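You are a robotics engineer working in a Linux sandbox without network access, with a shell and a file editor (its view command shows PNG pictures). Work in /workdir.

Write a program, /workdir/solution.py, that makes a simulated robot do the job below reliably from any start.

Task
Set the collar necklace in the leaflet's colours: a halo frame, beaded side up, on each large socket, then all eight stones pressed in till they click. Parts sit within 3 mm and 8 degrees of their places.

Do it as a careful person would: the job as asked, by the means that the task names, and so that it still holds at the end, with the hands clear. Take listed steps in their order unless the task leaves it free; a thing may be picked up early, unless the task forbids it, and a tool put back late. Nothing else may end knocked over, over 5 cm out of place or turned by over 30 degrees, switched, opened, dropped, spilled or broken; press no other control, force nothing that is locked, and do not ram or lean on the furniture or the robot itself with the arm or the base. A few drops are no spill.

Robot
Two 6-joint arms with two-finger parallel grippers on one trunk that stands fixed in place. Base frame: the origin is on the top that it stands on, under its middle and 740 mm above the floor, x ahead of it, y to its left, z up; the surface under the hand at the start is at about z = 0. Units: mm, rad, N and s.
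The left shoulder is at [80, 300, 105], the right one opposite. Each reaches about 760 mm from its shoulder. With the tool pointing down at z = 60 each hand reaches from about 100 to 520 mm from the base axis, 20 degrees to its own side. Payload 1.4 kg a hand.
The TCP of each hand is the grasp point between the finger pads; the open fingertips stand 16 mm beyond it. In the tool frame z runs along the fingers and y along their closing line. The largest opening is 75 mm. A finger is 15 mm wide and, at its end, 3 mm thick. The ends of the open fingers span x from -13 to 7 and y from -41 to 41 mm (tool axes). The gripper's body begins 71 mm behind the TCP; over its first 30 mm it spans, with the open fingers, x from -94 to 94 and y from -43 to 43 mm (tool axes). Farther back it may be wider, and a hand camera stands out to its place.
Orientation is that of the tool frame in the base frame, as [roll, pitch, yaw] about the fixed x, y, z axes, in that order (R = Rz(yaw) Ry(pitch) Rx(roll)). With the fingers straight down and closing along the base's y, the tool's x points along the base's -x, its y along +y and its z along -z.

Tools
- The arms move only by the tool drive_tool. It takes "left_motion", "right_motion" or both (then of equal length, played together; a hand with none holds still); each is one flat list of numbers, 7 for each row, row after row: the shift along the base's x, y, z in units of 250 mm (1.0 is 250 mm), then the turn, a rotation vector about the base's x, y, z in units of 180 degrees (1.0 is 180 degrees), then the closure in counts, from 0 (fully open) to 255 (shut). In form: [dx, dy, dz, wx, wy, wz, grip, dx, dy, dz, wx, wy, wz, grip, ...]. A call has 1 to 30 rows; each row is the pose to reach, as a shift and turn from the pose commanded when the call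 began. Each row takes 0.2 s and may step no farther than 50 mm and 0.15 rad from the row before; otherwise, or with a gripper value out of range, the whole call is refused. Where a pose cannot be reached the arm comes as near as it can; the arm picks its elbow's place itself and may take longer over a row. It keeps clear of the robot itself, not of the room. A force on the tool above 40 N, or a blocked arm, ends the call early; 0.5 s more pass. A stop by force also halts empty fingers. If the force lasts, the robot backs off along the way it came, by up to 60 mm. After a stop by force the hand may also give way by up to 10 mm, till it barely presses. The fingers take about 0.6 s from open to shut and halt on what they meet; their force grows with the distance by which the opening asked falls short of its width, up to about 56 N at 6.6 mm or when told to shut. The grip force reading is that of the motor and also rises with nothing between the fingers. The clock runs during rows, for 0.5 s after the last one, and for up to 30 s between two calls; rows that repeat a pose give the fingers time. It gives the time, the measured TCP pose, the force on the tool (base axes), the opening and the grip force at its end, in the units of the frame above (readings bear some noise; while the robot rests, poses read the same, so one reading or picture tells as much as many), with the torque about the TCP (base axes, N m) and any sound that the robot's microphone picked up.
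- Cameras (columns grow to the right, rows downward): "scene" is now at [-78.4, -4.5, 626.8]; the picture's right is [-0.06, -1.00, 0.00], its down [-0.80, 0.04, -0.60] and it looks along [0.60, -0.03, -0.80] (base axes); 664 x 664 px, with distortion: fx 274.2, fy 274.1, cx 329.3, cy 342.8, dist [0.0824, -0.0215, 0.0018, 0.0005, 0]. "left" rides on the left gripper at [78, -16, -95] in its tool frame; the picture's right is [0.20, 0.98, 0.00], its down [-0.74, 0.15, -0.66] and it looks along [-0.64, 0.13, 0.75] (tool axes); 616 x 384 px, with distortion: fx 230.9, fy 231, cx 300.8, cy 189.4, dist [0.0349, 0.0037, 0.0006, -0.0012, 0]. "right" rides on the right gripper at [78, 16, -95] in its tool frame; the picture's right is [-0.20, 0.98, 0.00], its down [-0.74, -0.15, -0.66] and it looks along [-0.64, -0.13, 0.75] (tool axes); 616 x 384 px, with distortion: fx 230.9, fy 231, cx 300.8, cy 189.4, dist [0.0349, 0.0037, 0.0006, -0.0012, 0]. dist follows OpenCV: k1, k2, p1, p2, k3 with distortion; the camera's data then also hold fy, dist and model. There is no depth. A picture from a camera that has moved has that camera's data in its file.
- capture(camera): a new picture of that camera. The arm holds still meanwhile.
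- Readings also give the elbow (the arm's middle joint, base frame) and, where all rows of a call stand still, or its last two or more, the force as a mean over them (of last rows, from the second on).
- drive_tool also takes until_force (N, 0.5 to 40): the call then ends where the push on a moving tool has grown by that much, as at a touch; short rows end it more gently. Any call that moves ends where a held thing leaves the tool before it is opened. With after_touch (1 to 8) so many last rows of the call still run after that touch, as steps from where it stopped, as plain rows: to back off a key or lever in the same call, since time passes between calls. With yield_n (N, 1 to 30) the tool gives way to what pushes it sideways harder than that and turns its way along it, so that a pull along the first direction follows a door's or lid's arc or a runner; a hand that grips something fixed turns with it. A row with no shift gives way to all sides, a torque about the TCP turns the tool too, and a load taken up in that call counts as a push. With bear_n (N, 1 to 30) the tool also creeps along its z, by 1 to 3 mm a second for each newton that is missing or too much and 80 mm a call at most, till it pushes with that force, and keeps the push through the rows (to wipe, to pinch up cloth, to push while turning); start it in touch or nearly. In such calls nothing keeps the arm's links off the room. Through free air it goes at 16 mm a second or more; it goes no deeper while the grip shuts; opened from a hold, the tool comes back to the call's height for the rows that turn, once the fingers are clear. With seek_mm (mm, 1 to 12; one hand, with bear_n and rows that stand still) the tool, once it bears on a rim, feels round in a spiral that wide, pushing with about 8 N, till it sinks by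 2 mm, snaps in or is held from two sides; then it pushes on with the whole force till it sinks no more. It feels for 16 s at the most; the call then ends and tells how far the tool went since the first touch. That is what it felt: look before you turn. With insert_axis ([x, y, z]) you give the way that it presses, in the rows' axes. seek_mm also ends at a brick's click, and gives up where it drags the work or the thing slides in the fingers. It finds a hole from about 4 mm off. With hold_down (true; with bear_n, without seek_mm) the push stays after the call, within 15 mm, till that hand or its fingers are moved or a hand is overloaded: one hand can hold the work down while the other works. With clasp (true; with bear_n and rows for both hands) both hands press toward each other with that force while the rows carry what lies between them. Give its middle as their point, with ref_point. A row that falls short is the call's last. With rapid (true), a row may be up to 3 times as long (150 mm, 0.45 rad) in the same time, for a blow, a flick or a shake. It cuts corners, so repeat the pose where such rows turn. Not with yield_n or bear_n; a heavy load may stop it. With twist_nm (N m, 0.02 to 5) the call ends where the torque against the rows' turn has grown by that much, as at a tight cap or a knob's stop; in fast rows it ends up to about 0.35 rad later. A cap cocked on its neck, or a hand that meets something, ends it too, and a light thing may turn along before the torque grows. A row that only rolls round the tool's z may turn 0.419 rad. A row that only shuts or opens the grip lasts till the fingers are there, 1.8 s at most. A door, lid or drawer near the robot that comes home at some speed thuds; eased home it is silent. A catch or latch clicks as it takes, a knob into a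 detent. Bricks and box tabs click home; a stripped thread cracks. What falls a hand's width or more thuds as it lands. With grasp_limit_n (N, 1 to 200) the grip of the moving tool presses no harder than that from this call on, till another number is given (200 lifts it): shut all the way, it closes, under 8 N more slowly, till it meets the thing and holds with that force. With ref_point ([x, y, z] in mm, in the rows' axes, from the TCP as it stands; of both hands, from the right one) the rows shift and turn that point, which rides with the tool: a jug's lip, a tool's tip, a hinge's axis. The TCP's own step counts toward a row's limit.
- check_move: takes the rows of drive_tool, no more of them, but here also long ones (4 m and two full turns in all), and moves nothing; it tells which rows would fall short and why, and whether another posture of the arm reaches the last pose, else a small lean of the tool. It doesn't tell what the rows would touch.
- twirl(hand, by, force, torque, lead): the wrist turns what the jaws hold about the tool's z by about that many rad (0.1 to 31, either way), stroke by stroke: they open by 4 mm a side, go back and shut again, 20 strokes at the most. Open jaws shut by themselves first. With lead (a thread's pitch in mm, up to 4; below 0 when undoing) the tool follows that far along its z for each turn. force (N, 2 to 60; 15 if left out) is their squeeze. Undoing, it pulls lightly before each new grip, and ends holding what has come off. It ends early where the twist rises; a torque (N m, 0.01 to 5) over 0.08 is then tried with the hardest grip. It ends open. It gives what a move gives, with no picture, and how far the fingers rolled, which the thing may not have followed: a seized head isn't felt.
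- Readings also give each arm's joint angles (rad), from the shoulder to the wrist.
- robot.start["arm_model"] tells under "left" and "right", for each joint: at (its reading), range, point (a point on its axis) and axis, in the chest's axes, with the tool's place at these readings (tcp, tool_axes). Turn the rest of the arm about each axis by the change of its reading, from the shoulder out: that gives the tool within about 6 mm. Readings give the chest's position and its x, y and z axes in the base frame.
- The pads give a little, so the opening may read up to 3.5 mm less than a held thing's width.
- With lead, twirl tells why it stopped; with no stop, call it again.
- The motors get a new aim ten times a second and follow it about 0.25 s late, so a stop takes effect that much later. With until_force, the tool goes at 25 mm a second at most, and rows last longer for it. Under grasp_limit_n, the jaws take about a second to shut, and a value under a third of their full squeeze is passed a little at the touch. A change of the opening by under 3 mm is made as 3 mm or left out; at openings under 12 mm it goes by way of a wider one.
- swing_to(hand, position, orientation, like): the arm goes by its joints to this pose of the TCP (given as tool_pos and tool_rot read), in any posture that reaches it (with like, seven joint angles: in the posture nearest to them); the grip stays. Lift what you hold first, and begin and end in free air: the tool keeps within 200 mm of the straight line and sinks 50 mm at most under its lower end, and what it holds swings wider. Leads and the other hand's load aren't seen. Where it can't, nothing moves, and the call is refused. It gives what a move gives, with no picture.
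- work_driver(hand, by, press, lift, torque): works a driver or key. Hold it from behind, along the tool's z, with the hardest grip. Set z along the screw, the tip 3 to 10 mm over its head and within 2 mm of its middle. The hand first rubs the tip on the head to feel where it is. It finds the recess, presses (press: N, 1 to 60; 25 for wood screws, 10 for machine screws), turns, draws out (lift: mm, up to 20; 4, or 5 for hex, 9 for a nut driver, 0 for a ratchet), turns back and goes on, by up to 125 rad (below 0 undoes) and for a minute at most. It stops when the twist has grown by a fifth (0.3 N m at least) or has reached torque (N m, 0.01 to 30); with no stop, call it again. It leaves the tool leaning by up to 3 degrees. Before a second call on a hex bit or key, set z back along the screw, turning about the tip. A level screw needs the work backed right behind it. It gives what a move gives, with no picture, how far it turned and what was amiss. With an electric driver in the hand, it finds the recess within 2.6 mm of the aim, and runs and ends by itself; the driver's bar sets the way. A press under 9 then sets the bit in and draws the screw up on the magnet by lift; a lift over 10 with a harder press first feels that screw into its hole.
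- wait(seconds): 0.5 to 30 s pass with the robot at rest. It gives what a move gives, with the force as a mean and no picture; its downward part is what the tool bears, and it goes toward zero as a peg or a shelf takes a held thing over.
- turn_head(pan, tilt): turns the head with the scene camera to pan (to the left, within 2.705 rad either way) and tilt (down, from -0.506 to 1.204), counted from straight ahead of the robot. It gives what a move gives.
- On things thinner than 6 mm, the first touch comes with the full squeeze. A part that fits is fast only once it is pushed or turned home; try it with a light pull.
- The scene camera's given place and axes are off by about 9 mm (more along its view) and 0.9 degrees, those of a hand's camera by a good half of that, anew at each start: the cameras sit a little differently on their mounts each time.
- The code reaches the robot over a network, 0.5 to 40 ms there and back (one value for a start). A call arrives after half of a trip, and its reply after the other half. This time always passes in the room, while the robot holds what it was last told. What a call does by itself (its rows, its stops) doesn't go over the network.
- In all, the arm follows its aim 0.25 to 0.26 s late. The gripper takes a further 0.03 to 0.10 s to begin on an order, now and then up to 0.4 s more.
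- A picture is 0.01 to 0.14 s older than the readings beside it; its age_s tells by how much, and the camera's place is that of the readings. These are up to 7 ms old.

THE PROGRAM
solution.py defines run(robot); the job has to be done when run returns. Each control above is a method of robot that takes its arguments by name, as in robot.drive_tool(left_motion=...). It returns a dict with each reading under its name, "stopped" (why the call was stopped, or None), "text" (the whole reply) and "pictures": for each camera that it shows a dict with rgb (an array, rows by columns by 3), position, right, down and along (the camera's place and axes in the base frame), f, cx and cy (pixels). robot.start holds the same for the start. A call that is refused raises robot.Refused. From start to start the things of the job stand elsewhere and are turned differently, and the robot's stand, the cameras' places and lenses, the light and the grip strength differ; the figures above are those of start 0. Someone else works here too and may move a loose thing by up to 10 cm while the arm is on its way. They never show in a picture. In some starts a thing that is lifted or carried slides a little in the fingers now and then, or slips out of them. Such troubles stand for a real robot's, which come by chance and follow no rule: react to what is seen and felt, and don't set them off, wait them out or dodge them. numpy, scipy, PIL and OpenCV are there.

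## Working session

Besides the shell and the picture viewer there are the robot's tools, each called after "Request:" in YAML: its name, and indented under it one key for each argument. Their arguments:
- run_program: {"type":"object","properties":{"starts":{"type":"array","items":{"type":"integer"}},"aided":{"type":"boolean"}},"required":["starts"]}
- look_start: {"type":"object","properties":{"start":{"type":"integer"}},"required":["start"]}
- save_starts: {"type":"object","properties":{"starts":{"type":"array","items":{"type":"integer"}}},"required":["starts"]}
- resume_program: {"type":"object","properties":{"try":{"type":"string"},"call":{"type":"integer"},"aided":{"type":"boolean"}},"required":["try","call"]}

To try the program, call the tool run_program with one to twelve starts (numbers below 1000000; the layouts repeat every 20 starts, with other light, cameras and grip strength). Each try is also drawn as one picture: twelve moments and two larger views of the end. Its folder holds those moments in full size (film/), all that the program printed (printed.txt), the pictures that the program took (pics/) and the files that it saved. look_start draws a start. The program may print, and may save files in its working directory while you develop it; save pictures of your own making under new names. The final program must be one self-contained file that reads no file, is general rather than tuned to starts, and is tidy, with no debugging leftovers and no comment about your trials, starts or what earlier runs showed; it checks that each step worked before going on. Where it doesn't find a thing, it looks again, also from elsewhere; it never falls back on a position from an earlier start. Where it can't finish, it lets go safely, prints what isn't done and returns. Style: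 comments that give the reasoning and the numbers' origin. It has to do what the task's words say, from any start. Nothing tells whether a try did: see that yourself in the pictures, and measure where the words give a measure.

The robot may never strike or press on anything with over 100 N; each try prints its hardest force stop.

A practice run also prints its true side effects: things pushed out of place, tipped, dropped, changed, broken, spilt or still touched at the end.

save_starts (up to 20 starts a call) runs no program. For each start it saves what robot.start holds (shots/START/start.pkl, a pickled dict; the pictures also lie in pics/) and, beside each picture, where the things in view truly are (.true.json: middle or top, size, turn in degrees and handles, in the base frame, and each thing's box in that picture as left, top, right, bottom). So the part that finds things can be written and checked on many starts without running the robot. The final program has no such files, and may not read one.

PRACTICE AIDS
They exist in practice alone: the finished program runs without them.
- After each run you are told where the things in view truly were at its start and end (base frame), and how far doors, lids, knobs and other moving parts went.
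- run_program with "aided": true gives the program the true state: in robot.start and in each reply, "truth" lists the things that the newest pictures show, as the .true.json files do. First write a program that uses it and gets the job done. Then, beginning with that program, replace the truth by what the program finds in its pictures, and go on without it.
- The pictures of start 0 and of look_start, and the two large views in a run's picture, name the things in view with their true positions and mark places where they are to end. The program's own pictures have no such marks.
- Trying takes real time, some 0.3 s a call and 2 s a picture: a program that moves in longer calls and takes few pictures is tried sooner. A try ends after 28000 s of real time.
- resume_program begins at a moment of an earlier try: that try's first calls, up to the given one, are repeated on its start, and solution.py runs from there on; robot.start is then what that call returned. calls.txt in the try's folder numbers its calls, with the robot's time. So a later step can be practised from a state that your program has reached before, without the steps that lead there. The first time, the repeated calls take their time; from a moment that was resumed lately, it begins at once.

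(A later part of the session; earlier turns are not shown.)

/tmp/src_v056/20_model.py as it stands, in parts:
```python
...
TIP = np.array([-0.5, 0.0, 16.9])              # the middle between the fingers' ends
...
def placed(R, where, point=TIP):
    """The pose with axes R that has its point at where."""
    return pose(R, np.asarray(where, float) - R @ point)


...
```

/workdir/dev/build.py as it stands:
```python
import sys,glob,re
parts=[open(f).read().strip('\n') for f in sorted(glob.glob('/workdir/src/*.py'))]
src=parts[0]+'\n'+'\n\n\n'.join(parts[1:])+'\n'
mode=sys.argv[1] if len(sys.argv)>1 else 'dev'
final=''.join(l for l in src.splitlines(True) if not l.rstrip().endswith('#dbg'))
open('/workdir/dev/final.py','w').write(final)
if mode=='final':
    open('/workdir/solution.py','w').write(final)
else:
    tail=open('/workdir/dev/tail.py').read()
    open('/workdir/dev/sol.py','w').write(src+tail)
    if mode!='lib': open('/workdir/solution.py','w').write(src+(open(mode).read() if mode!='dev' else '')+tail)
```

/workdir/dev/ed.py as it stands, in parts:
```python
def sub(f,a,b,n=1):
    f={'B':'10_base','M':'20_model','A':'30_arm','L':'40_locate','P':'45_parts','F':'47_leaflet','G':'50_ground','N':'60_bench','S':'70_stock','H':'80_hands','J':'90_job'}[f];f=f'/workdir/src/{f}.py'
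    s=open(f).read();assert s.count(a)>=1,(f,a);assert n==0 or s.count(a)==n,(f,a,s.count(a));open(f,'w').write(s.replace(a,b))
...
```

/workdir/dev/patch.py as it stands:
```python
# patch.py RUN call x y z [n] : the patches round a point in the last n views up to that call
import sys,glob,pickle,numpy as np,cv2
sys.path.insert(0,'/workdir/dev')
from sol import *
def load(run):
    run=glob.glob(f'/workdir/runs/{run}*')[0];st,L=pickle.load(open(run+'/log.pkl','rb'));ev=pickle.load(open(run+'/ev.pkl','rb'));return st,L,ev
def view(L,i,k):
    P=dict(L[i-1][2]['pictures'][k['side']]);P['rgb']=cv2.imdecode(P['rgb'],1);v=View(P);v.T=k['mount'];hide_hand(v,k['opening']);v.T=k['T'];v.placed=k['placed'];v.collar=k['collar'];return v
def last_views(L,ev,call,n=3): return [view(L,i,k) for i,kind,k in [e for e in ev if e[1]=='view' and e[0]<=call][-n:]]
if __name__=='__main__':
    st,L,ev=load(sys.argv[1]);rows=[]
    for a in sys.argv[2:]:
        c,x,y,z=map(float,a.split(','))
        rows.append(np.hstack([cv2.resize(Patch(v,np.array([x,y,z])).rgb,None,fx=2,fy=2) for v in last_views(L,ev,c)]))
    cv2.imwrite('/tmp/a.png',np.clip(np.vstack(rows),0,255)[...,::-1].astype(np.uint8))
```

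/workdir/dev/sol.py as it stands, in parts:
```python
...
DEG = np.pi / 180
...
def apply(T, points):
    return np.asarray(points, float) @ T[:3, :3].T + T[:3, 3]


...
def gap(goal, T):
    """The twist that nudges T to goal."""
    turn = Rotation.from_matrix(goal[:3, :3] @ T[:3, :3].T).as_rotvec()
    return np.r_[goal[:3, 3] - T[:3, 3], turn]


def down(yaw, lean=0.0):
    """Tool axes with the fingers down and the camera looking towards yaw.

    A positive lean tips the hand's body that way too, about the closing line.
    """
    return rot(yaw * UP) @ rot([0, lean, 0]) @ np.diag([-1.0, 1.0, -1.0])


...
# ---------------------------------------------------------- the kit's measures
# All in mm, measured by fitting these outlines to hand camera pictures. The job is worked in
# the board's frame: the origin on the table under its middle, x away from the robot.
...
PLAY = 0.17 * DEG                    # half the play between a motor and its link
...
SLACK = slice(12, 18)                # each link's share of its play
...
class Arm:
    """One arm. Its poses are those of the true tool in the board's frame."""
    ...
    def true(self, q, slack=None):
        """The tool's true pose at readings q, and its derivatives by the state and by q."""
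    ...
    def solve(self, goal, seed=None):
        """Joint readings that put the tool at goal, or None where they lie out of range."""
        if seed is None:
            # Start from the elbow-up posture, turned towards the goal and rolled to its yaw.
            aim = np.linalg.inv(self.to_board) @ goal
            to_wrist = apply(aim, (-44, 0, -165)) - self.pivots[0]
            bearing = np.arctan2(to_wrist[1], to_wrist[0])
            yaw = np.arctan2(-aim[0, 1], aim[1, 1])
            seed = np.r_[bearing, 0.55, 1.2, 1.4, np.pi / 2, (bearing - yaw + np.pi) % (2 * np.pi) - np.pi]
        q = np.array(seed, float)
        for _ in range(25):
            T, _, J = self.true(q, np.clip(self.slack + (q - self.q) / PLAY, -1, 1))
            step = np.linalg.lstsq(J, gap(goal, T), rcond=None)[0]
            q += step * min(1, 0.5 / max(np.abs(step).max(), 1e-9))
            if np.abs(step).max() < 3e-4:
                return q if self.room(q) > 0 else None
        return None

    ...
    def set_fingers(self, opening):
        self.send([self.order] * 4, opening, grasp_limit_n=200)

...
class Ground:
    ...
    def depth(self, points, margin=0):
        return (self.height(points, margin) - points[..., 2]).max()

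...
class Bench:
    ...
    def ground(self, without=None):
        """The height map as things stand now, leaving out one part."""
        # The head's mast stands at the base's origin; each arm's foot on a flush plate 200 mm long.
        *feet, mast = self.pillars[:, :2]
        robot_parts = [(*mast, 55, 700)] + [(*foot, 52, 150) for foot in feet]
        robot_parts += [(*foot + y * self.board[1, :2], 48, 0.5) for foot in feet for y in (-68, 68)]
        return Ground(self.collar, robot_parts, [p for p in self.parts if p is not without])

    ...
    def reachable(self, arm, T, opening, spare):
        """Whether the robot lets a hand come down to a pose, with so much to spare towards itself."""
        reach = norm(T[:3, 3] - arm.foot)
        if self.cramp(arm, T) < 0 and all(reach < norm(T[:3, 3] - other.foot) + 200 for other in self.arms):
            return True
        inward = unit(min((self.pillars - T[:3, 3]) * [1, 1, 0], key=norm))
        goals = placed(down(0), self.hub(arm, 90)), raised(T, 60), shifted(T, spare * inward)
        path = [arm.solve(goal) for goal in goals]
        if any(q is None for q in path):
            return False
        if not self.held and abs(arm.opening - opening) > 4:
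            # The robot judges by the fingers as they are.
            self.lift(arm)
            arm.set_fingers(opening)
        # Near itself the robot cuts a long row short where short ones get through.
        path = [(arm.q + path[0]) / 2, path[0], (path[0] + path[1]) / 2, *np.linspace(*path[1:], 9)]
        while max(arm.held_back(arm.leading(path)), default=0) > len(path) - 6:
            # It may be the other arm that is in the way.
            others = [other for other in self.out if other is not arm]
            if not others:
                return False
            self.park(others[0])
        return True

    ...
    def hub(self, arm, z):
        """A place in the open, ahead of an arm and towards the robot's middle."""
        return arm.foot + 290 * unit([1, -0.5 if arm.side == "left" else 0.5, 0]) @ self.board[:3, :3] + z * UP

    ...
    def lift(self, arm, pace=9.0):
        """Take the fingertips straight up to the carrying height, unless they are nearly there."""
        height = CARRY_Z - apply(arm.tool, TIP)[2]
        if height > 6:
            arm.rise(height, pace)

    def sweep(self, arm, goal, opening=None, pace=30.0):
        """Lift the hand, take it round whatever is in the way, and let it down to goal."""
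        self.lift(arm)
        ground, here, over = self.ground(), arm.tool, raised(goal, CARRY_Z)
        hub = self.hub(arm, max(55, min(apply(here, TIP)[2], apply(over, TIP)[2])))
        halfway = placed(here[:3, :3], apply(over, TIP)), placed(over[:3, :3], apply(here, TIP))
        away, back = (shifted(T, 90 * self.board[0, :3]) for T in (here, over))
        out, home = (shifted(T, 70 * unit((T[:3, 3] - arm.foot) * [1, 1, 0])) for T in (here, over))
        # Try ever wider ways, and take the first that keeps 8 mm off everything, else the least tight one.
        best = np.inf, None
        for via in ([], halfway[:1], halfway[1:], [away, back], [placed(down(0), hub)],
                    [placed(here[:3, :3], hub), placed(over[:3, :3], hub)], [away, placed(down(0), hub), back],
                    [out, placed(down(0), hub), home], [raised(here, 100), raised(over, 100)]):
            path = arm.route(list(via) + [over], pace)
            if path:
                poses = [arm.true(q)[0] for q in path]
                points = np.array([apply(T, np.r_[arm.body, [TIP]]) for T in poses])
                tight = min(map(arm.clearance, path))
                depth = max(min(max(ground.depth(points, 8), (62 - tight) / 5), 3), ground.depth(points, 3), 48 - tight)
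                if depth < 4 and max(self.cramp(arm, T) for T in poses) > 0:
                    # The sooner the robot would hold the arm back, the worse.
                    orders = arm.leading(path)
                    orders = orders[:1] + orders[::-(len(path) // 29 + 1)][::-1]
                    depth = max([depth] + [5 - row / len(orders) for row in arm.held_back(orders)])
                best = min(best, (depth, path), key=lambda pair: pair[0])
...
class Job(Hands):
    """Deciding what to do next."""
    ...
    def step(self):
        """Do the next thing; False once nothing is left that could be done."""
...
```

```bash
cd /workdir && python3 dev/brief.py 059_start435 | cut -c1-360; python3 - <<'EOF'
import sys;sys.path.insert(0,'/workdir/dev')
from patch import *
st,L,ev=load('059_start437');last=None
for i,(n,k,r) in enumerate(L,1):
    for t in r.get('truth',[]):
        if 'leaflet' in t['name']:
            c=(t['centre'],t['yaw'])
            if c!=last: print(i,n,c)
            last=c
EOF
```

```text
## 059_start435

151 tealL [-22.57 52.39 18.44] 1.44 -> None g0.32(right,30,0,1.2,1.4,9) !!157 the right hand can't reach where it should go
179 overturnedL [-174.84 47. 4.63] 156.91 -> None g11.98(right,-5,20,-1.5,2.9,9) !!187 the right hand can't reach where it should go
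195 tealL [-22.47 51.85 19.2] 0.00 -> None g0.31(right,0,0,1.2,1.4,9) !!202 the right hand can't reach where it should go
222 overturnedL [-174.64 47.76 4.22] 161.86 -> None g13.06(right,155,-38,1.2,2.6,9) !!224 the right hand can't reach where it should go
231 tealL [-23.09 52.88 19.2] 0.00 -> None g0.41(right,-45,0,1.2,1.4,9) h[1.19 0.27 13.39] SET [-100. -80. 8.] -0.09 0.09 !!281 the right hand can't reach where it should go SET [-100. -80. 8.] -0.09 0.00
311 overturnedL [-174.71 47.68 4.44] 160.33 -> None g13.85(left,-10,20,-1.5,2.8,9) h[-1.39 -0.05 15.52] SET [-100. 80. 8.] -140.84 92.84
371 gold frame [-35.92 191.15 17.5] 0.00 -> 0 g0.75(left,-65,0,1.2,1.8,9) h[0.88 -0.53 14.49] f403[0.02 -1.04 -2.53] !!408 the gold frame doesn't lie on socket 1
428 black frame [20.18 191.06 17.5] 0.00 -> 1 g1.56(left,-65,0,1.2,1.8,9) h[1.64 0.02 14.4] SL447[0.55, -0.49] SL450[-0.68, 0.41] SL455[0.68, 0.1] f455[-1.14 0.14 -3.49]
460 gold frame [20.24 135.55 17.5] 0.00 -> 2 g1.20(left,-45,0,1.2,1.8,9) h[1.48 -0.62 14.77] SL492[0.36, 0.7] f506[-0.41 0.67 -3.88]
511 black frame [20.01 -135.04 17.5] 0.00 -> 3 g0.79(right,25,0,1.2,1.8,9) h[2.19 -0.06 14.37] f542[-0.37 -0.35 -4.13]
547 gold frame [19.77 -191.12 17.5] 0.00 -> 4 g0.95(right,55,0,1.2,1.8,9) h[1.71 -0.01 13.73] f577[-0.15 -0.38 -3.2]
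589 gold frame [-19.18 67.21 12.7] 0.00 -> 0
599 tealL [-46.14 287.95 8.9] 0.00 -> 0 g0.88(left,-30,0,1.2,1.4,9) h[2.37 -0.13 13.57] s640[-0.17 0.1 -2.98] SNAP18
653 pinkL [-98.37 81.15 18.1] 90.00 -> 1 g6.71(left,25,31,1.2,2.6,9) h[0.87 -0.32 12.93] SET [-100. 80. 8.] -59.46 11.46
703 pinkL [-102.18 79.67 16.9] 0.00 -> 1 g0.66(left,-60,0,1.2,1.4,9) h[1.53 0.13 13.3] !!735 the pink large stone sits askew between the fingers
758 pinkL [-101.75 79.46 16.98] 24.00 -> 1 g1.63(right,35,0,1.2,2.0,9) h[1.88 -0.38 11.7] SET [-70. -160. 8.] 23.10 0.00
827 pinkL [25.58 34.53 16.9] 0.00 -> 1 g1.00(right,20,0,1.2,1.4,9) h[0.29 -0.46 13.34] s884[0.27 0.46 -2.37] t906[0.09 1.77 -0.91] SNAP18
917 purpleL [19.7 -84.59 16.9] 0.00 -> 2 g0.59(right,35,0,1.2,1.4,9) h[-1.41 -0.15 13.04] SL955[-3.07, -0.29] !!955 the fingers are 5.6 mm apart, so they don't hold the purple large stone by its rim
977 purpleL [-7.46 -31.31 16.34] 3.25 -> 2 g0.33(right,30,0,1.2,1.5,9) h[-0.08 -0.06 13.37] s1046[-0.33 0.13 -2.97] t1061[-0.61 -0.38 -0.61] SNAP18
1072 pinkL [-72.41 -160.88 16.9] 0.00 -> 3 g0.79(right,50,10,1.2,1.6,9) h[1.35 -0.23 12.66] s1117[-0.41 -0.51 -2.99] SNAP18
1130 tealL [-101.06 -81.15 16.9] 0.00 -> 4 g0.50(right,55,0,1.2,1.4,9) h[1.58 0.12 13.46] s1165[0.18 1.36 -0.82] s1171[-0.48 -0.86 -2.59] SNAP18
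1184 whiteM [62.94 -61.31 17.26] 3.24 -> 5 g0.84(right,25,0,1.2,1.4,9) !!1226 the white mini stone isn't where it was
1259 whiteM [65.32 -65.17 16.09] 33.11 -> 5 g2.21(right,120,-20,1.2,1.7,9) h[1.89 0.47 13.59] SET [-60. -120. 8.] 13.07 0.00
1305 whiteM [-70.49 -70.24 16.75] 0.00 -> 5 g0.59(right,-5,0,1.2,1.4,9) h[1. 0.23 13.36] SL1329[-0.87, -0.01] SL1334[0.47, -0.57] s1334[-0.04 -0.72 -2.13] SNAP18
1363 redM [-215.56 -91.36 8.75] 0.00 -> 6 g1.45(right,40,0,1.2,1.4,9) h[0.52 0.04 13.72] SL1400[-0.51, 0.45] s1400[-0.33 -0.1 -2.28] SNAP18
1414 whiteM [-60.03 -120.05 16.75] 0.00 -> 7 g0.41(right,30,0,1.2,1.4,9) h[1.3 -0.18 12.73] SL1431[-0.12, -0.76] s1439[0.71 -0.45 -2.66] SNAP18
1 check_move ([537.0, -102.0, 133.0], -90.0)
121 drive_tool ([541.0, -100.0, 133.0], -89.0)
```

```bash
cd /workdir && python3 dev/brief.py 059_start437 | cut -c1-300; cat src/50_ground.py
```

```text
## 059_start437

152 pinkL [2.19 79.88 16.9] 0.00 -> None g0.44(right,-10,0,1.2,1.4,9) h[0.9 0.1 13.07] SET [10. 0. 8.] -0.09 0.00
206 tealL [-70.31 -28.04 19.2] 0.00 -> None g0.48(right,55,0,1.2,1.4,9) h[1.12 0.47 14.14] SET [-70. 90. 8.] 0.24 0.00
249 whiteM [-50.3 20.53 17.87] 28.26 -> None g1.49(right,75,0,1.2,2.1,9) h[-0.46 0.31 12.7] SET [50. 10. 8.] -27.62 0.00
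276 gold frame [-36.54 191.08 17.5] 0.00 -> 0 g0.70(left,-55,0,1.2,1.8,9) h[0.57 0.07 13.67] SL303[1.13, 0.14] f317[-0. 0.2 -3.3]
322 black frame [20.12 191.24 17.5] 0.00 -> 1 g1.11(left,-60,0,1.2,1.8,9) h[2.82 -0.1 13.99] SL363[-0.6, -0.32] SL366[0.55, 0.52] f374[-0.27 -0.13 -3.59]
379 gold frame [20.13 134.95 17.5] 0.00 -> 2 g1.14(left,-55,0,1.2,1.8,9) h[1.74 0.2 13.87] f414[-0. 0.46 -2.63]
419 black frame [20.1 -135. 17.5] 0.00 -> 3 g1.25(right,35,0,1.2,1.8,9) h[1.15 -0.19 13.72] f461[-0.26 -0.12 -3.32]
466 gold frame [19.92 -191.16 17.5] 0.00 -> 4 g1.67(right,35,0,1.2,1.8,9) h[-0.45 -0.03 14.11] SL493[1.05, 0.2] f499[-1. 0.01 -3.68]
521 tealL [-71.06 89.13 16.9] 0.00 -> 0 g0.77(right,-5,0,1.2,1.4,9) h[0.02 -0.37 11.52] SL558[1.08, -0.69] SL565[-0.66, 0.45] s569[0.12 -0.46 -2.38] t588[-0.53 -1.09 -0.19] SNAP18
637 pinkL [-135.2 0.73 17.08] 7.43 -> 1 g1.20(right,10,0,1.2,1.6,9) h[1.61 -0.57 12.3] !!675 the pink large stone sits askew between the fingers
716 pinkL [-131.98 -1.39 16.97] 24.00 -> 1 g1.75(right,25,20,1.2,1.5,9) h[0.79 -0.02 13.77] SET [-70. 90. 8.] -3.49 0.00
760 pinkL [-70.22 91.08 16.9] 0.00 -> 1 g1.03(right,15,0,1.2,1.4,9) h[1.53 -0.06 13.61] s816[-0.4 0.2 -3.11] SNAP18
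830 purpleL [142.56 38.32 20.23] 1.38 -> 2 g1.08(right,110,0,1.2,1.4,9) !!856 the purple large stone isn't where it was
883 overturnedL [164.21 40.93 4.39] 173.10 -> None g16.39(right,-20,-44,1.2,2.4,9) h[5.4 0.17 15.27] SET [100. -80. 8.] 132.23 97.23
929 purpleL [100.49 -82.29 18.97] 88.27 -> 2 g6.78(right,85,-44,1.2,2.4,9) h[2.21 0.4 13.28] SL942[0.86, -0.48] SET [-70. 90. 8.] 44.22 34.22 SL948[-0.99, 0.49]
969 purpleL [-61.59 89.59 16.97] 24.00 -> 2 g1.44(right,-20,0,1.2,2.0,9) h[0.12 -0.2 13.04] SET [80. -90. 8.] -23.95 0.00
1007 purpleL [78.88 -90.08 16.9] 0.00 -> 2 g0.72(right,75,0,1.2,1.4,9) h[1.34 0.28 13.23] !!1043 the purple large stone sits askew between the fingers SET [-70. 90. 8.] 0.75 24.11
1069 purpleL [-71.62 89.81 16.97] 24.00 -> 2 g1.81(right,55,0,1.2,2.0,9) h[1.91 0.1 11.98] SET [90. -100. 8.] 24.40 0.00
1108 purpleL [89.15 -100.53 16.9] 0.00 -> 2 g1.00(right,40,0,1.2,1.4,9) h[2.42 -0.32 12.42] s1145[-0.04 -0.96 -2.81] SNAP18
1159 pinkL [7.94 -1.42 16.9] 0.00 -> 3 g0.87(right,30,0,1.2,1.4,9) h[0.4 -0.12 13.58] SL1199[1.23, -0.6] s1199[-1.14 -1.79 -2.45] SNAP18
1213 tealL [70.04 -200.12 16.9] 0.00 -> 4 g1.11(right,55,10,1.2,1.6,9) h[1.65 0.26 12.27] s1245[-0.42 -0.31 -3.09] t1261[0.76 0.63 -0.59] SNAP18
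1272 whiteM [50.22 10.66 16.75] 0.00 -> 5 g0.70(right,75,0,1.2,1.4,9) h[0.49 -0.12 13.07] SL1305[-0.37, 0.75] s1305[-0.17 0.57 -2.7] SNAP18
1345 redM [-153.9 -105.19 8.42] 40.94 -> 6 gNone
1785 redM [-162.7 -50.98 7.96] 35.00 -> 6 g5.71(right,10,-10,1.2,1.9,9) h[3.35 -0.34 12.69] SET [50. -100. 8.] 23.63 0.00
1839 redM [49.46 -100.22 16.75] 0.00 -> 6 g1.41(right,45,0,1.2,1.4,9) h[0.26 0.05 12.8] SL1872[-0.46, 0.53] SL1880[-0.6, 0.13] s1880[0.24 0.74 -3.38] SNAP18
1893 whiteM [24.05 -47.17 16.75] 0.00 -> 7 g1.23(right,40,0,1.2,1.4,9) h[2.05 0.1 13.04] SL1926[-0.36, 0.61] SL1931[0.29, -0.76] SL1936[0.05, -0.67] s1936[0.6 -0.82 -2.54] SNAP18

# ---------------------------------------------------------- room for the hands

FRONT = 60.0              # how far ahead of the head's mast the arms' feet stand


class Ground:
    """A height map of everything that a hand could touch, in cells of 1 mm."""
    LOW, CELLS = np.array([-480.0, -640.0]), (860, 1280)

    def __init__(self, collar, robot_parts, parts=()):
        xs, ys = (low + np.arange(count) for low, count in zip(self.LOW, self.CELLS))
        beyond = np.maximum(np.abs(xs)[:, None] - BOARD_HALF[0], np.abs(ys) - BOARD_HALF[1])
        self.z = np.where(beyond > 0, 0, np.where(beyond > -RIM_WIDTH, RIM_Z, BOARD_Z)).astype(np.float32)
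        self.z += np.maximum(xs - LEAFLET_X + 1, 0)[:, None] / np.tan(LEAFLET_LEAN)
        lying = flat_pose(*collar)
        cells = np.round(collar[:2] - self.LOW).astype(int) + np.mgrid[-135:136, -135:136].reshape(2, -1).T
        cells = cells[on_collar((cells + self.LOW - collar[:2]) @ lying[:2, :2])]
        self.z[tuple(cells.T)] = np.maximum(self.z[tuple(cells.T)], PLATE_Z)
        self.flat = self.z.copy()
        discs = [(*p[:2], 4.5, SOCKET_Z) for p in apply(lying, SOCKETS)]
        discs += [(*p, POST_R, POST_Z) for p in POSTS] + [(x, y, r, HOLDER_Z) for x, y, r, _ in HOLDERS]
        discs += [(*p.centre[:2], p.shape.radius, p.top) for p in parts] + robot_parts
        self.robot_parts = robot_parts
        for x, y, radius, z in discs:
            rows, columns = (np.flatnonzero(np.abs(d) <= radius) for d in (xs - x, ys - y))
            inside = np.hypot(xs[rows, None] - x, ys[columns] - y) <= radius
            self.z[np.ix_(rows, columns)] = np.maximum(self.z[np.ix_(rows, columns)], z * inside)
        self.wide = {0: self.z}

    def height(self, points, margin=0, layer=None):
        """The highest thing within margin of each point."""
        if margin not in self.wide:
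            disc = cv2.getStructuringElement(cv2.MORPH_ELLIPSE, (2 * margin + 1,) * 2)
            self.wide[margin] = cv2.dilate(self.z, disc)
        cell = np.clip(np.round(np.asarray(points)[..., :2] - self.LOW), 0, np.array(self.CELLS) - 1).astype(int)
        return (self.wide[margin] if layer is None else layer)[cell[..., 0], cell[..., 1]]

    def support(self, points):
        """The height of the table, the board or the collar's plate."""
        return self.height(points, layer=self.flat)

    def open(self, points):
        """Whether a part could lie there: between the arms' feet and the leaflet, and not within the robot."""
        between = (points[..., 0] > self.robot_parts[0][0] + FRONT) & (points[..., 0] < LEAFLET_X - 3)
        outside = [norm(points[..., :2] - (x, y)) > radius + 8 for x, y, radius, z in self.robot_parts if z > 1]
        return between & np.all(outside, 0)

    def edges(self):
        """Points on all that the map knows to show an edge, the ruler at the near rim and the leaflet's foot."""
        marked = (cv2.morphologyEx(self.z, cv2.MORPH_GRADIENT, np.ones((2, 2))) > 1.9) | (self.z > self.flat)
        marked &= self.z < 40
        x, y = (-self.LOW).astype(int)
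        marked[x - 137:x - 131, y - 240:y + 240] = marked[x + int(LEAFLET_X) - 5:x + int(LEAFLET_X) + 5] = True
        top, foot = (way(self.z, np.ones((3, 3)))[marked] for way in (cv2.dilate, cv2.erode))
        return np.concatenate([np.c_[np.argwhere(marked) + self.LOW, z] for z in (top, (top + foot) / 2, foot)])

    def depth(self, points, margin=0):
        return (self.height(points, margin) - points[..., 2]).max()

    def crowding(self, arm, T, shut, opening):
        """The cost of a pose for a hand that opens between two widths; infinite where it would hit."""
        # The hand's lean is good to about a degree, which is 2 mm at its body.
        body = apply(T, arm.body)
        if self.depth(body, 6) > -3:
            return np.inf
        fingers = apply(T, finger_cloud(shut, opening))
        depths = np.array([self.depth(fingers, margin) for margin in (0, 1, 2, 4)])
        if depths[0] > 1.2:
            return np.inf
        return np.clip(depths - 0.3, 0, 1.5) @ [3.0, 2.0, 1.0, 0.3] + 0.2 * np.clip(self.depth(body, 12) + 9, 0, 10)


@lru_cache(maxsize=None)
def finger_cloud(shut, opening):
    """Points on both fingers as they move between two widths. They widen away from the camera."""
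    points = []
    for z in np.r_[16.5, 14.4, 12, 9, 6:-58:-5]:
        far = np.interp(z, (-57, 14.4, 16.5), (-100, -6.4, -5.5))
        thick = np.interp(z, (-57, -35, -11, 16.5), (25, 17.5, 7.6, 3.0))
        xs, ys = np.linspace(far, 6.2, 7), np.linspace(shut / 2, opening / 2 + thick, 4)
        points.append(np.stack(np.broadcast_arrays(xs[:, None], np.r_[ys, -ys], z), -1).reshape(-1, 3))
    return np.concatenate(points)
```

```bash
cd /workdir && python3 - <<'EOF'
import sys;sys.path.insert(0,'/workdir/dev')
from patch import *
st,L,ev=load('059_start437')
for i,(n,k,r) in enumerate(L[:125],1):
    lf=[(t['centre'],t['yaw']) for t in r.get('truth',[]) if 'leaflet' in t['name']]
    if n=='drive_tool':
        s='left' if 'left_motion' in k else 'right'
        print(i,s,len(k[s+'_motion'])//7,r[s+'_tool_pos'],np.round(np.array(r[s+'_tool_rot'])/DEG),r[s+'_contact_force'],lf,r['stopped'] or '')
EOF
grep -n "travel" runs/059_start437/notes.txt | head -50 | cut -c1-100 | tail -30; grep -n LEAFLET src/20_model.py
```

```text
2 left 14 [236.7, 332.7, 142.6] [-180.   25. -169.] [2.9, -0.5, 2.9] [([537.0, -102.0, 133.0], -90.0)] 
4 right 14 [238.6, -332.9, 142.2] [180.  25. 168.] [1.8, 1.0, 2.2] [([537.0, -102.0, 133.0], -90.0)] 
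9 left 18 [250.4, -124.5, 77.5] [-180.   15.  149.] [-2.1, 6.5, -1.4] [([537.0, -102.0, 133.0], -90.0)] 
11 left 16 [225.0, -108.7, 88.9] [-175.   14. -148.] [2.8, -4.2, 0.1] [([537.0, -102.0, 133.0], -90.0)] 
13 left 22 [191.1, -12.7, 77.7] [-180.    5.  121.] [2.0, -4.2, 1.0] [([537.0, -102.0, 133.0], -90.0)] 
19 left 16 [95.0, 2.1, 73.8] [-176.  -18.  179.] [1.9, -2.0, 0.0] [([537.0, -102.0, 133.0], -90.0)] 
24 left 19 [78.9, 107.3, 74.0] [-177.    3.  136.] [0.6, -2.9, 0.3] [([537.0, -102.0, 133.0], -90.0)] 
27 left 9 [192.0, 108.9, 67.5] [180.   3. 121.] [-2.4, 1.7, -0.1] [([537.0, -102.0, 133.0], -90.0)] 
29 left 10 [293.6, 105.6, 71.3] [178.   3.  91.] [-2.4, 0.9, -1.6] [([537.0, -102.0, 133.0], -90.0)] 
31 left 7 [394.2, 106.4, 72.9] [177.   3.  91.] [-3.7, 3.1, -1.7] [([537.0, -102.0, 133.0], -90.0)] 
33 left 7 [396.3, -8.4, 76.8] [178.  18. 105.] [-3.1, 3.8, -0.6] [([537.0, -102.0, 133.0], -90.0)] 
41 left 30 [289.1, 174.4, 79.5] [-180.   26. -175.] [3.0, 0.1, 0.5] [([537.0, -102.0, 133.0], -90.0)] 
42 left 16 [211.2, 348.3, 147.2] [ 179.   29. -167.] [0.4, -1.9, -2.1] [([537.0, -102.0, 133.0], -90.0)] 
44 right 16 [249.3, -97.4, 77.8] [-180.   -1. -136.] [-1.5, -3.1, -1.0] [([537.0, -102.0, 133.0], -90.0)] 
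46 right 23 [224.3, -109.7, 84.5] [178.  13. 131.] [2.0, 2.3, 1.0] [([537.0, -102.0, 133.0], -90.0)] 
52 right 23 [201.1, -200.0, 65.4] [ 180.  -18. -139.] [-0.3, -1.0, 1.3] [([537.0, -102.0, 133.0], -90.0)] 
58 right 10 [195.7, -326.8, 69.7] [ 180.    2. -139.] [1.4, 2.1, 0.5] [([537.0, -102.0, 133.0], -90.0)] 
61 right 8 [305.5, -326.8, 65.6] [ 178.    1. -138.] [-3.5, 1.3, -2.1] [([537.0, -102.0, 133.0], -90.0)] 
63 right 12 [393.4, -324.2, 67.6] [-179.    2.  -94.] [-2.9, -0.6, -1.1] [([537.0, -102.0, 133.0], -90.0)] 
65 right 6 [390.0, -202.8, 71.1] [-179.    2.  -78.] [-2.9, -2.5, -0.3] [([537.0, -102.0, 133.0], -90.0)] 
67 right 9 [378.8, -87.3, 71.1] [-178.    2.  -49.] [1.2, 0.2, -0.4] [([537.0, -102.0, 133.0], -90.0)] 
69 right 22 [293.6, -138.0, 59.8] [ 178.   17. -138.] [2.9, 2.1, 2.1] [([537.0, -102.0, 133.0], -90.0)] 
71 right 19 [283.8, -140.6, 50.1] [180.  17. -64.] [-1.0, 0.6, -0.2] [([537.0, -102.0, 133.0], -90.0)] 
73 right 30 [297.3, -146.5, 58.6] [179.  12. 159.] [2.4, 3.3, 0.7] [([537.0, -102.0, 133.0], -90.0)] 
74 right 5 [296.7, -146.7, 58.4] [177.  14. 146.] [1.2, 0.5, 0.6] [([537.0, -102.0, 133.0], -90.0)] 
76 right 30 [337.3, -291.7, 56.4] [-180.   16.  -96.] [2.0, 0.5, -0.7] [([537.0, -102.0, 133.0], -90.0)] 
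77 right 2 [338.2, -295.4, 56.0] [-179.   17.  -94.] [2.0, 1.3, 0.4] [([537.0, -102.0, 133.0], -90.0)] 
79 right 19 [345.7, -298.4, 55.5] [ 178.   17. -168.] [2.5, -0.2, 0.8] [([537.0, -102.0, 133.0], -90.0)] 
81 right 19 [345.7, -309.0, 54.1] [176.  14. 116.] [2.9, -1.3, -0.1] [([537.0, -102.0, 133.0], -90.0)] 
83 right 30 [386.7, -96.0, 49.5] [177.  12. -78.] [-7.6, -5.8, -2.5] [([537.0, -102.0, 133.0], -90.0)] 
84 right 8 [398.7, -59.1, 48.9] [-179.   16.  -48.] [-4.1, -3.1, -1.4] [([537.0, -102.0, 133.0], -90.0)] 
86 right 2 [398.3, -59.8, 54.0] [-179.   16.  -48.] [4.6, 0.8, -1.3] [([537.0, -102.0, 133.0], -90.0)] 
87 right 19 [409.8, -54.7, 58.6] [ 178.   17. -124.] [3.8, 3.1, 1.1] [([537.0, -102.0, 133.0], -90.0)] 
89 right 30 [413.9, -67.3, 52.8] [178.  12. 116.] [-6.3, -5.4, -1.8] [([537.0, -102.0, 133.0], -90.0)] 
90 right 1 [414.1, -67.1, 52.9] [178.  12. 116.] [-3.9, -2.5, -0.6] [([537.0, -102.0, 133.0], -90.0)] 
92 right 22 [219.6, -70.9, 59.5] [ 176.   16. -154.] [2.7, 3.3, 1.8] [([537.0, -102.0, 133.0], -90.0)] 
94 right 19 [218.4, -83.0, 49.3] [178.  12. 131.] [-1.6, -3.4, -0.9] [([537.0, -102.0, 133.0], -90.0)] 
96 right 30 [207.1, -72.6, 58.9] [176.  15. -92.] [-0.1, 0.3, 0.3] [([537.0, -102.0, 133.0], -90.0)] 
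97 right 5 [208.4, -72.7, 59.0] [179.  18. -79.] [2.0, 1.2, 0.4] [([537.0, -102.0, 133.0], -90.0)] 
100 right 30 [106.5, -490.4, 55.4] [-179.   16. -168.] [1.7, -2.5, 0.7] [] 
101 right 5 [52.9, -490.1, 51.8] [-179.   16. -168.] [1.9, 1.8, -0.5] [] 
106 right 22 [53.0, -502.6, 53.6] [179.   1. 102.] [0.7, 2.9, -1.8] [] 
109 right 29 [38.0, -500.1, 60.4] [177.  14. -19.] [-1.5, -2.0, 1.4] [] 
112 right 30 [211.0, -329.4, 53.6] [-179.   -2.  125.] [-2.6, 0.0, -0.5] [([537.0, -102.0, 133.0], -90.0)] 
113 right 30 [372.0, -185.9, 49.2] [ 175.   13. -100.] [-6.9, -2.2, -1.3] [([537.0, -102.0, 133.0], -90.0)] 
114 right 7 [416.9, -148.9, 49.7] [-179.   17.  -63.] [-1.5, -0.5, -0.1] [([537.0, -102.0, 133.0], -90.0)] 
116 right 19 [430.1, -152.0, 58.9] [ 178.   32. -139.] [4.4, 1.2, 0.3] [([537.0, -102.0, 133.0], -90.0)] 
118 right 30 [421.0, -161.0, 51.1] [180.  12. 104.] [-4.5, -1.7, -1.4] [([537.0, -102.0, 133.0], -90.0)] 
119 right 2 [427.0, -163.1, 50.5] [179.  13. 101.] [-3.4, -1.4, -1.3] [([537.0, -102.0, 133.0], -90.0)] 
121 right 4 [423.9, -163.9, 50.9] [179.  13. 101.] [-2.8, 0.1, -0.2] [([541.0, -100.0, 133.0], -89.0)] 
63:[68] travel right [ 32.6 -38.6  38. ] depth -16.02 0
64:[70] travel right [ 17.99 -36.68  38.  ] depth -16.20 0
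65:[72] travel right [ 34.52 -53.21  38.  ] depth -16.38 0
68:[75] travel right [  70.09 -188.12   38.  ] depth -14.88 0
69:[78] travel right [  81.78 -197.09   38.  ] depth -16.56 0
70:[80] travel right [  76.14 -210.7    38.  ] depth -16.34 0
72:[82] travel right [133.96  46.38  38.  ] depth -17.27 0
73:[86] travel right [148.57  48.3   38.  ] depth -24.73 0
74:[88] travel right [148.57  27.34  38.  ] depth -20.76 1
76:[91] travel right [-39.52  24.56  38.  ] depth -11.19 0
77:[93] travel right [-41.44   9.96  38.  ] depth -18.88 0
78:[95] travel right [-53.13  30.2   38.  ] depth -14.96 0
81:[99] travel right [-204.01 -380.2    38.  ] depth -1.86 2
82:[105] travel right [-212.56 -395.02   38.  ] depth -5.45 0
83:[108] travel right [-227.38 -380.2    38.  ] depth -4.64 0
87:[111] travel right [151.41 -44.74  38.  ] depth -0.89 0
88:[115] travel right [166.02 -46.66  38.  ] depth -21.37 0
89:[117] travel right [160.6  -66.91  38.  ] depth -20.70 1
92:[128] travel right [-146.92  271.08   38.  ] depth -15.02 0
93:[136] travel right [-175.39  267.34   38.  ] depth -29.80 0
94:[141] travel right [-97.6  299.55  38.  ] depth -27.57 0
97:[143] travel right [  92.4 -135.    55. ] depth -17.99 0
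99:[146] travel right [14.17 77.17 38.  ] depth -16.92 0
100:[148] travel right [ 8.53 90.78 38.  ] depth -16.76 0
101:[150] travel right [-6.08 88.86 38.  ] depth -16.92 0
105:[152] travel right [ 3.87 79.58 28.7 ] depth -16.82 0
121:[185] travel right [11.32  0.72 21.04] depth -20.96 0
126:[198] travel right [-61.49 -19.2   38.  ] depth -10.46 0
127:[200] travel right [-61.49 -36.31  38.  ] depth -11.20 0
128:[203] travel right [-76.09 -17.28  38.  ] depth -6.65 0
14:LEAFLET_X, LEAFLET_LEAN = 174.0, 28.5 * DEG     # its lower edge behind the board, and how it leans back
```

```bash
cd /workdir && python3 - <<'EOF'
import sys;sys.path.insert(0,'/workdir/dev')
from patch import *
st,L,ev=load('059_start435')
print(np.round(np.array(st['arm_model']['right']['range'])/DEG))
for i in list(range(150,158))+list(range(183,188))+list(range(198,203))+list(range(222,225))+list(range(276,282)):
    n,k,r=L[i-1]
    if n=='drive_tool':
        s='left' if 'left_motion' in k else 'right'
        print(i,s,len(k[s+'_motion'])//7,r[s+'_tool_pos'],np.round(np.array(r[s+'_joint angles'])/DEG,1),r['stopped'] or '')
EOF
sed -n '/^\[151\]/,/^\[157\] !!/p' runs/059_start435/notes.txt | cut -c1-200
```

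```text
[[-148.  173.]
 [ -88.  118.]
 [   0.    0.]
 [   2.  175.]
 [ -88.   88.]
 [   2.  178.]
 [-118.  118.]]
150 right 5 [337.0, 32.3, 64.3] [ 49.7  28.6   0.   81.9  55.3  76.4 -56.3] 
152 right 19 [341.3, 21.4, 57.4] [47.  41.3  0.  63.1 70.1 89.1 14.2] 
153 right 2 [340.9, 21.3, 52.5] [47.  41.   0.  64.7 68.7 88.9 14.2] 
155 right 2 [338.4, 18.1, 48.1] [46.8 41.2  0.  65.6 68.7 88.8 14.5] 
156 right 2 [341.9, 18.9, 48.0] [46.6 41.1  0.  65.6 68.  88.8 14.5] 
183 right 2 [186.5, 14.4, 41.8] [53.4 25.5  0.  97.6 61.7 71.9 54.6] 
185 right 2 [182.7, 13.4, 37.2] [53.8 25.4  0.  98.9 60.6 71.8 54.8] 
186 right 2 [183.1, 14.7, 38.3] [53.9 25.2  0.  98.9 60.3 71.8 54.9] 
198 right 2 [341.8, 18.5, 54.7] [44.1 37.4  0.  70.6 66.1 88.7 41.7] 
200 right 4 [339.5, 16.5, 46.4] [44.1 37.2  0.  72.7 64.5 88.7 41.8] 
201 right 2 [339.7, 17.8, 48.7] [44.2 36.8  0.  72.9 64.2 88.8 42. ] 
224 right 13 [188.8, 16.2, 53.3] [  56.1   15.5    0.   105.5   60.9   51.7 -103.7] 
276 right 8 [338.6, 20.3, 40.2] [42.7 30.4  0.  85.8 57.6 89.  85.1] 
277 right 4 [338.6, 20.2, 40.2] [42.7 30.4  0.  85.8 57.6 89.  85.1] 
279 right 5 [338.7, 18.1, 61.3] [42.5 29.1  0.  82.8 61.9 89.  85. ] 
281 right 19 [265.2, -112.5, 60.3] [ 40.4   7.5   0.  110.8  56.3  88.7   8. ] 
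[151] inspect teal large stone [-22.16  53.4   19.2 ] -> ('teal large stone', array([-22.57,  52.39,  18.44]), 1, 0.6)
[151] == handle teal large stone [-22.57  52.39  18.44] 1.44 -> None
[151] grip teal large stone 0.32 ('right', 30, 0, 1.2, 1.4, 9)
[151] travel right [-21.05  53.27  30.28] depth -15.18 0
[154] sight [ 0.33 -0.13  0.02] 0.58 0.60
[157] steer 3 [-1.17  0.69 -0.8 ]
[157] !!  the right hand can't reach where it should go
```

```bash
cd /workdir && ls dev; cat > dev/replay.py <<'EOF'
# replay.py RUN LASTCALL : feed a run's logged replies to dev/sol.py; stops at that call with the job in J
import sys;sys.path.insert(0,'/workdir/dev')
import sol
from patch import *
class Done(BaseException): pass
class Fake:
    class Refused(Exception): pass
    def __init__(s,st,L,last): s.start,s.L,s.i,s.last=st,L,0,last
    def __getattr__(s,n):
        def f(**k):
            if s.i>=s.last: raise Done()
            m,kk,r=s.L[s.i];s.i+=1
            assert m==n,(s.i,m,n)
            r=dict(r)
            if r.get('pictures'): r['pictures']={h:{**P,'rgb':cv2.imdecode(P['rgb'],1)} for h,P in r['pictures'].items()}
            return r
        return f
def replay(run,last):
    st,L,ev=load(run);job=Job(Fake(st,L,last))
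    try:
        while job.step(): pass
    except (Done,Trouble) as e: print('ended',repr(e),job.robot.i)
    return job
EOF
cat > /tmp/r1.py <<'EOF'
import sys;sys.path.insert(0,'/workdir/dev')
from replay import *
orig=Arm.solve;fails=[]
def solve(self,goal,seed=None):
    q=orig(self,goal,seed)
    if q is None: fails.append((goal,seed))
    return q
Arm.solve=solve
job=replay('059_start435',160);arm=job.arms[1]
print('slack state',arm.state[SLACK]/DEG,'play',PLAY/DEG, arm.slack)
goal,q=fails[-1];q=q.copy()
for i in range(14):
    T,_,J=arm.true(q,np.clip(arm.slack+(q-arm.q)/PLAY,-1,1));step=np.linalg.lstsq(J,gap(goal,T),rcond=None)[0];q+=step;print(step/DEG)
EOF
timeout 500 python3 /tmp/r1.py
```

```text
bm.py
brief.py
build.py
calls.py
cmd.py
data.py
ed.py
err1.py
err2.py
exp1.py
exp10.py
exp11.py
exp12.py
exp13.py
exp14.py
exp15.py
exp16.py
exp17.py
exp18.py
exp19.py
exp2.py
exp20.py
exp21.py
exp3.py
exp4.py
exp5.py
exp6.py
exp7.py
exp8.py
exp9.py
exp_head.py
final.py
fing.py
fing2.py
fing3.py
fing4.py
fing5.py
fol.py
hb.py
insp.py
kin0.py
kp.py
lf.py
lib0.py
lint.py
mkdata.py
mock.py
model1.py
model2.py
mont.py
moved.py
near.py
offs.py
old.py
patch.py
pic.py
picks.py
relax.py
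replay.py
socks.py
sol.py
steerlog.py
studs.py
sv.py
tail.py
tiltg.py
tips.py
tips2.py
tips3.py
tips4.py
tr.py
tru.py
vc.py
why.py
world.py
ended Trouble("the right hand can't reach where it should go") 157
slack state [-0.1  -0.01  0.01  0.01 -0.03  0.25] play 0.17 [-1.   -0.23  1.   -1.   -0.67  1.  ]
[ 0.26 -0.12  2.65 -2.74  0.06 -0.17]
[ 0.15  0.06 -0.11  0.04  0.01  0.25]
[ 0.05  0.    0.    0.    0.   -0.25]
[ 0.    0.   -0.    0.    0.    0.25]
[-0.   -0.    0.   -0.    0.   -0.25]
[ 0.    0.   -0.    0.    0.    0.25]
[-0.   -0.    0.   -0.    0.   -0.25]
[ 0.    0.   -0.    0.    0.    0.25]
[-0.   -0.    0.   -0.    0.   -0.25]
[ 0.    0.   -0.    0.   -0.    0.25]
[-0.   -0.    0.   -0.    0.   -0.25]
[ 0.    0.   -0.    0.   -0.    0.25]
[-0.   -0.    0.   -0.    0.   -0.25]
[ 0.    0.   -0.    0.   -0.    0.25]
```

```bash
cd /workdir && cat > /tmp/e5.py <<'EOF'
import sys;sys.path.insert(0,'/workdir/dev')
from ed import *
sub(A,"        for _ in range(25):\n            T, _, J = self.true(q, np.clip","        for count in range(25):\n            T, _, J = self.true(q, np.clip")
sub(A,"            if np.abs(step).max() < 3e-4:\n","""            # Within a joint's play the steps may swing to and fro for good; that is near enough.
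            if np.abs(step).max() < (3e-4 if count < 15 else DEG):
""")
sub(N,"""            self.lift(arm)
            arm.set_fingers(opening)
""","""            self.back_off(arm, opening)
            arm.set_fingers(opening)
""")
sub(N,'''    def sweep(self, arm, goal, opening=None, pace=30.0):
        """Lift the hand, take it round whatever is in the way, and let it down to goal."""
        self.lift(arm)
''','''    def back_off(self, arm, opening):
        """Lift a hand, and take it into the open if its fingers would touch something as they open that wide."""
        self.lift(arm)
        if opening > arm.opening + 4 and self.ground().depth(apply(arm.tool, fingertips(opening)), 6) > 0:
            self.sweep(arm, placed(down(0), self.hub(arm, 90)))

    def sweep(self, arm, goal, opening=None, pace=30.0):
        """Lift the hand, take it round whatever is in the way, and let it down to goal."""
        self.back_off(arm, opening or 0)
        hand = np.r_[arm.body, fingertips(opening or arm.opening)]
''')
sub(N,"points = np.array([apply(T, np.r_[arm.body, [TIP]]) for T in poses])","points = np.array([apply(T, hand) for T in poses])")
sub(G,'''@lru_cache(maxsize=None)
def finger_cloud''','''def fingertips(opening):
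    """The outsides of both fingertips, which are 3 mm thick, and the point between them."""
    return TIP + np.outer((-1, 0, 1), (0, opening / 2 + 3, 0))


@lru_cache(maxsize=None)
def finger_cloud''')
EOF
python3 /tmp/e5.py && python3 dev/build.py dev && python3 dev/lint.py | tail -3; grep -n "BODY" -B2 -A6 src/20_model.py | head -50; grep -n "TIP =" src/*.py
```

```text
Job unused [] set()
undefined self top
2530 lines []
33-# The gripper's body and the wrist, as tool x, half width and z. The fingers' roots and the camera's
34-# radius were measured by leaning the hand till it met the table; the rest is the robot's data.
35:BODY = np.array([(x, y, z) for x, half, z in ((-100, 43, -57), (-80, 43, -60), (-60, 43, -65), (-40, 43, -71),
36-                                              (-10, 43, -71), (20, 43, -71), (20, 43, -101), (-94, 43, -101),
37-                                              (50, 15, -95), (-50, 45, -170), (45, 45, -170))
38-                 for y in np.linspace(-half, half, 7)])
39-CAMERA_R = 16.0
40-
41-
src/20_model.py:32:TIP = np.array([-0.5, 0.0, 16.9])              # the middle between the fingers' ends
```

```bash
cd /workdir && cat runs/0{28,32,36,38,53,54,55,56,57,58,59}_*/printed.txt | grep Setback | sed -E 's/[0-9.]+ mm/N mm/; s/(left|right) //g; s/(teal|pink|purple|red|white|gold|black|overturned) //; s/socket [0-9]/socket/; s/row [0-9]+/row/' | sort | uniq -c | sort -rn | cut -c1-170; grep -l "no free way" runs/0{53,54,55,56,57,58,59}_*/printed.txt
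```

```text
     48 Setback: the hand can't reach where it should go.
     45 Setback: the hand ends N mm short of its goal; it was held back.
     42 Setback: the hand ends N mm short of its goal; something holds it.
     32 Setback: the large stone isn't where it was.
     22 Setback: the mini stone isn't where it was.
     16 Setback: there is no room to set the frame down.
     15 Setback: the hand meets something N mm over its aim.
     13 Setback: the mini stone isn't between the fingers.
     12 Setback: no hand can get at the mini stone.
     10 Setback: the hand has no room at socket.
      9 Setback: the hand stays N mm off its aim.
      8 Setback: the mini stone has moved at the touch.
      8 Setback: the large stone isn't between the fingers.
      8 Setback: the large stone has moved at the touch.
      8 Setback: the frame isn't between the fingers.
      7 Setback: a part is missing.
      6 Setback: the large stone sits askew between the fingers.
      6 Setback: the frame doesn't lie on socket.
      5 Setback: the frame doesn't find socket.
      3 Setback: the large stone doesn't find socket.
      3 Setback: the hand ends N mm short of its goal; stopped in row (hand): the held thing the tool; the commanded pose is now the measuone.
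      3 Setback: the frame isn't where it was.
      1 Setback: the mini stone doesn't find socket.
      1 Setback: the mini stone doesn't click into socket.
      1 Setback: the large stone has tipped over.
      1 Setback: the hand finds no free way.
      1 Setback: the hand ends N mm short of its goal; the robot keeps it off itself.
      1 Setback: the hand ends N mm short of its goal; stopped in row (hand): the force on the tool passed its limit at 52 N (the readings are from after the stop) (hand 
      1 Setback: the hand ends N mm short of its goal; stopped in row (hand): the force on the tool passed its limit at 40 N (the readings are from after the stop) (hand 
      1 Setback: the hand ends N mm short of its goal; stopped in row (hand): the arm was blocked (arm near the robot's body); the commanded pose is now the measuone.
      1 Setback: the fingers are N mm apart, so they don't hold the large stone by its rim.
runs/056_start505/printed.txt
```

```bash
cd /workdir && grep -c "can't reach" runs/0{28,32,36,38,53,54,55,56,57,58,59}_*/printed.txt | grep -v ':0'; grep -c "held back\|passed its limit\|was blocked" runs/0{28,32,36,38,53,54,55,56,57,58,59}_*/printed.txt | grep -v ':0'; cat runs/056_start505/printed.txt; python3 dev/build.py final && python3 dev/lint.py | tail -2 && cp -r src /tmp/src_v060 && cp solution.py /tmp/solution_v060.py
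```

```text
runs/032_start263/printed.txt:43
runs/059_start435/printed.txt:5
runs/028_start242/printed.txt:41
runs/028_start250/printed.txt:1
runs/036_start282/printed.txt:2
runs/036_start284/printed.txt:2
runs/038_start299/printed.txt:2
Setback: the right hand finds no free way.
Setback: the right hand meets something 2.6 mm over its aim.
Setback: the right hand stays 3.8 mm off its aim.
All five frames are laid and all eight stones have clicked.
undefined self top
2530 lines []
```

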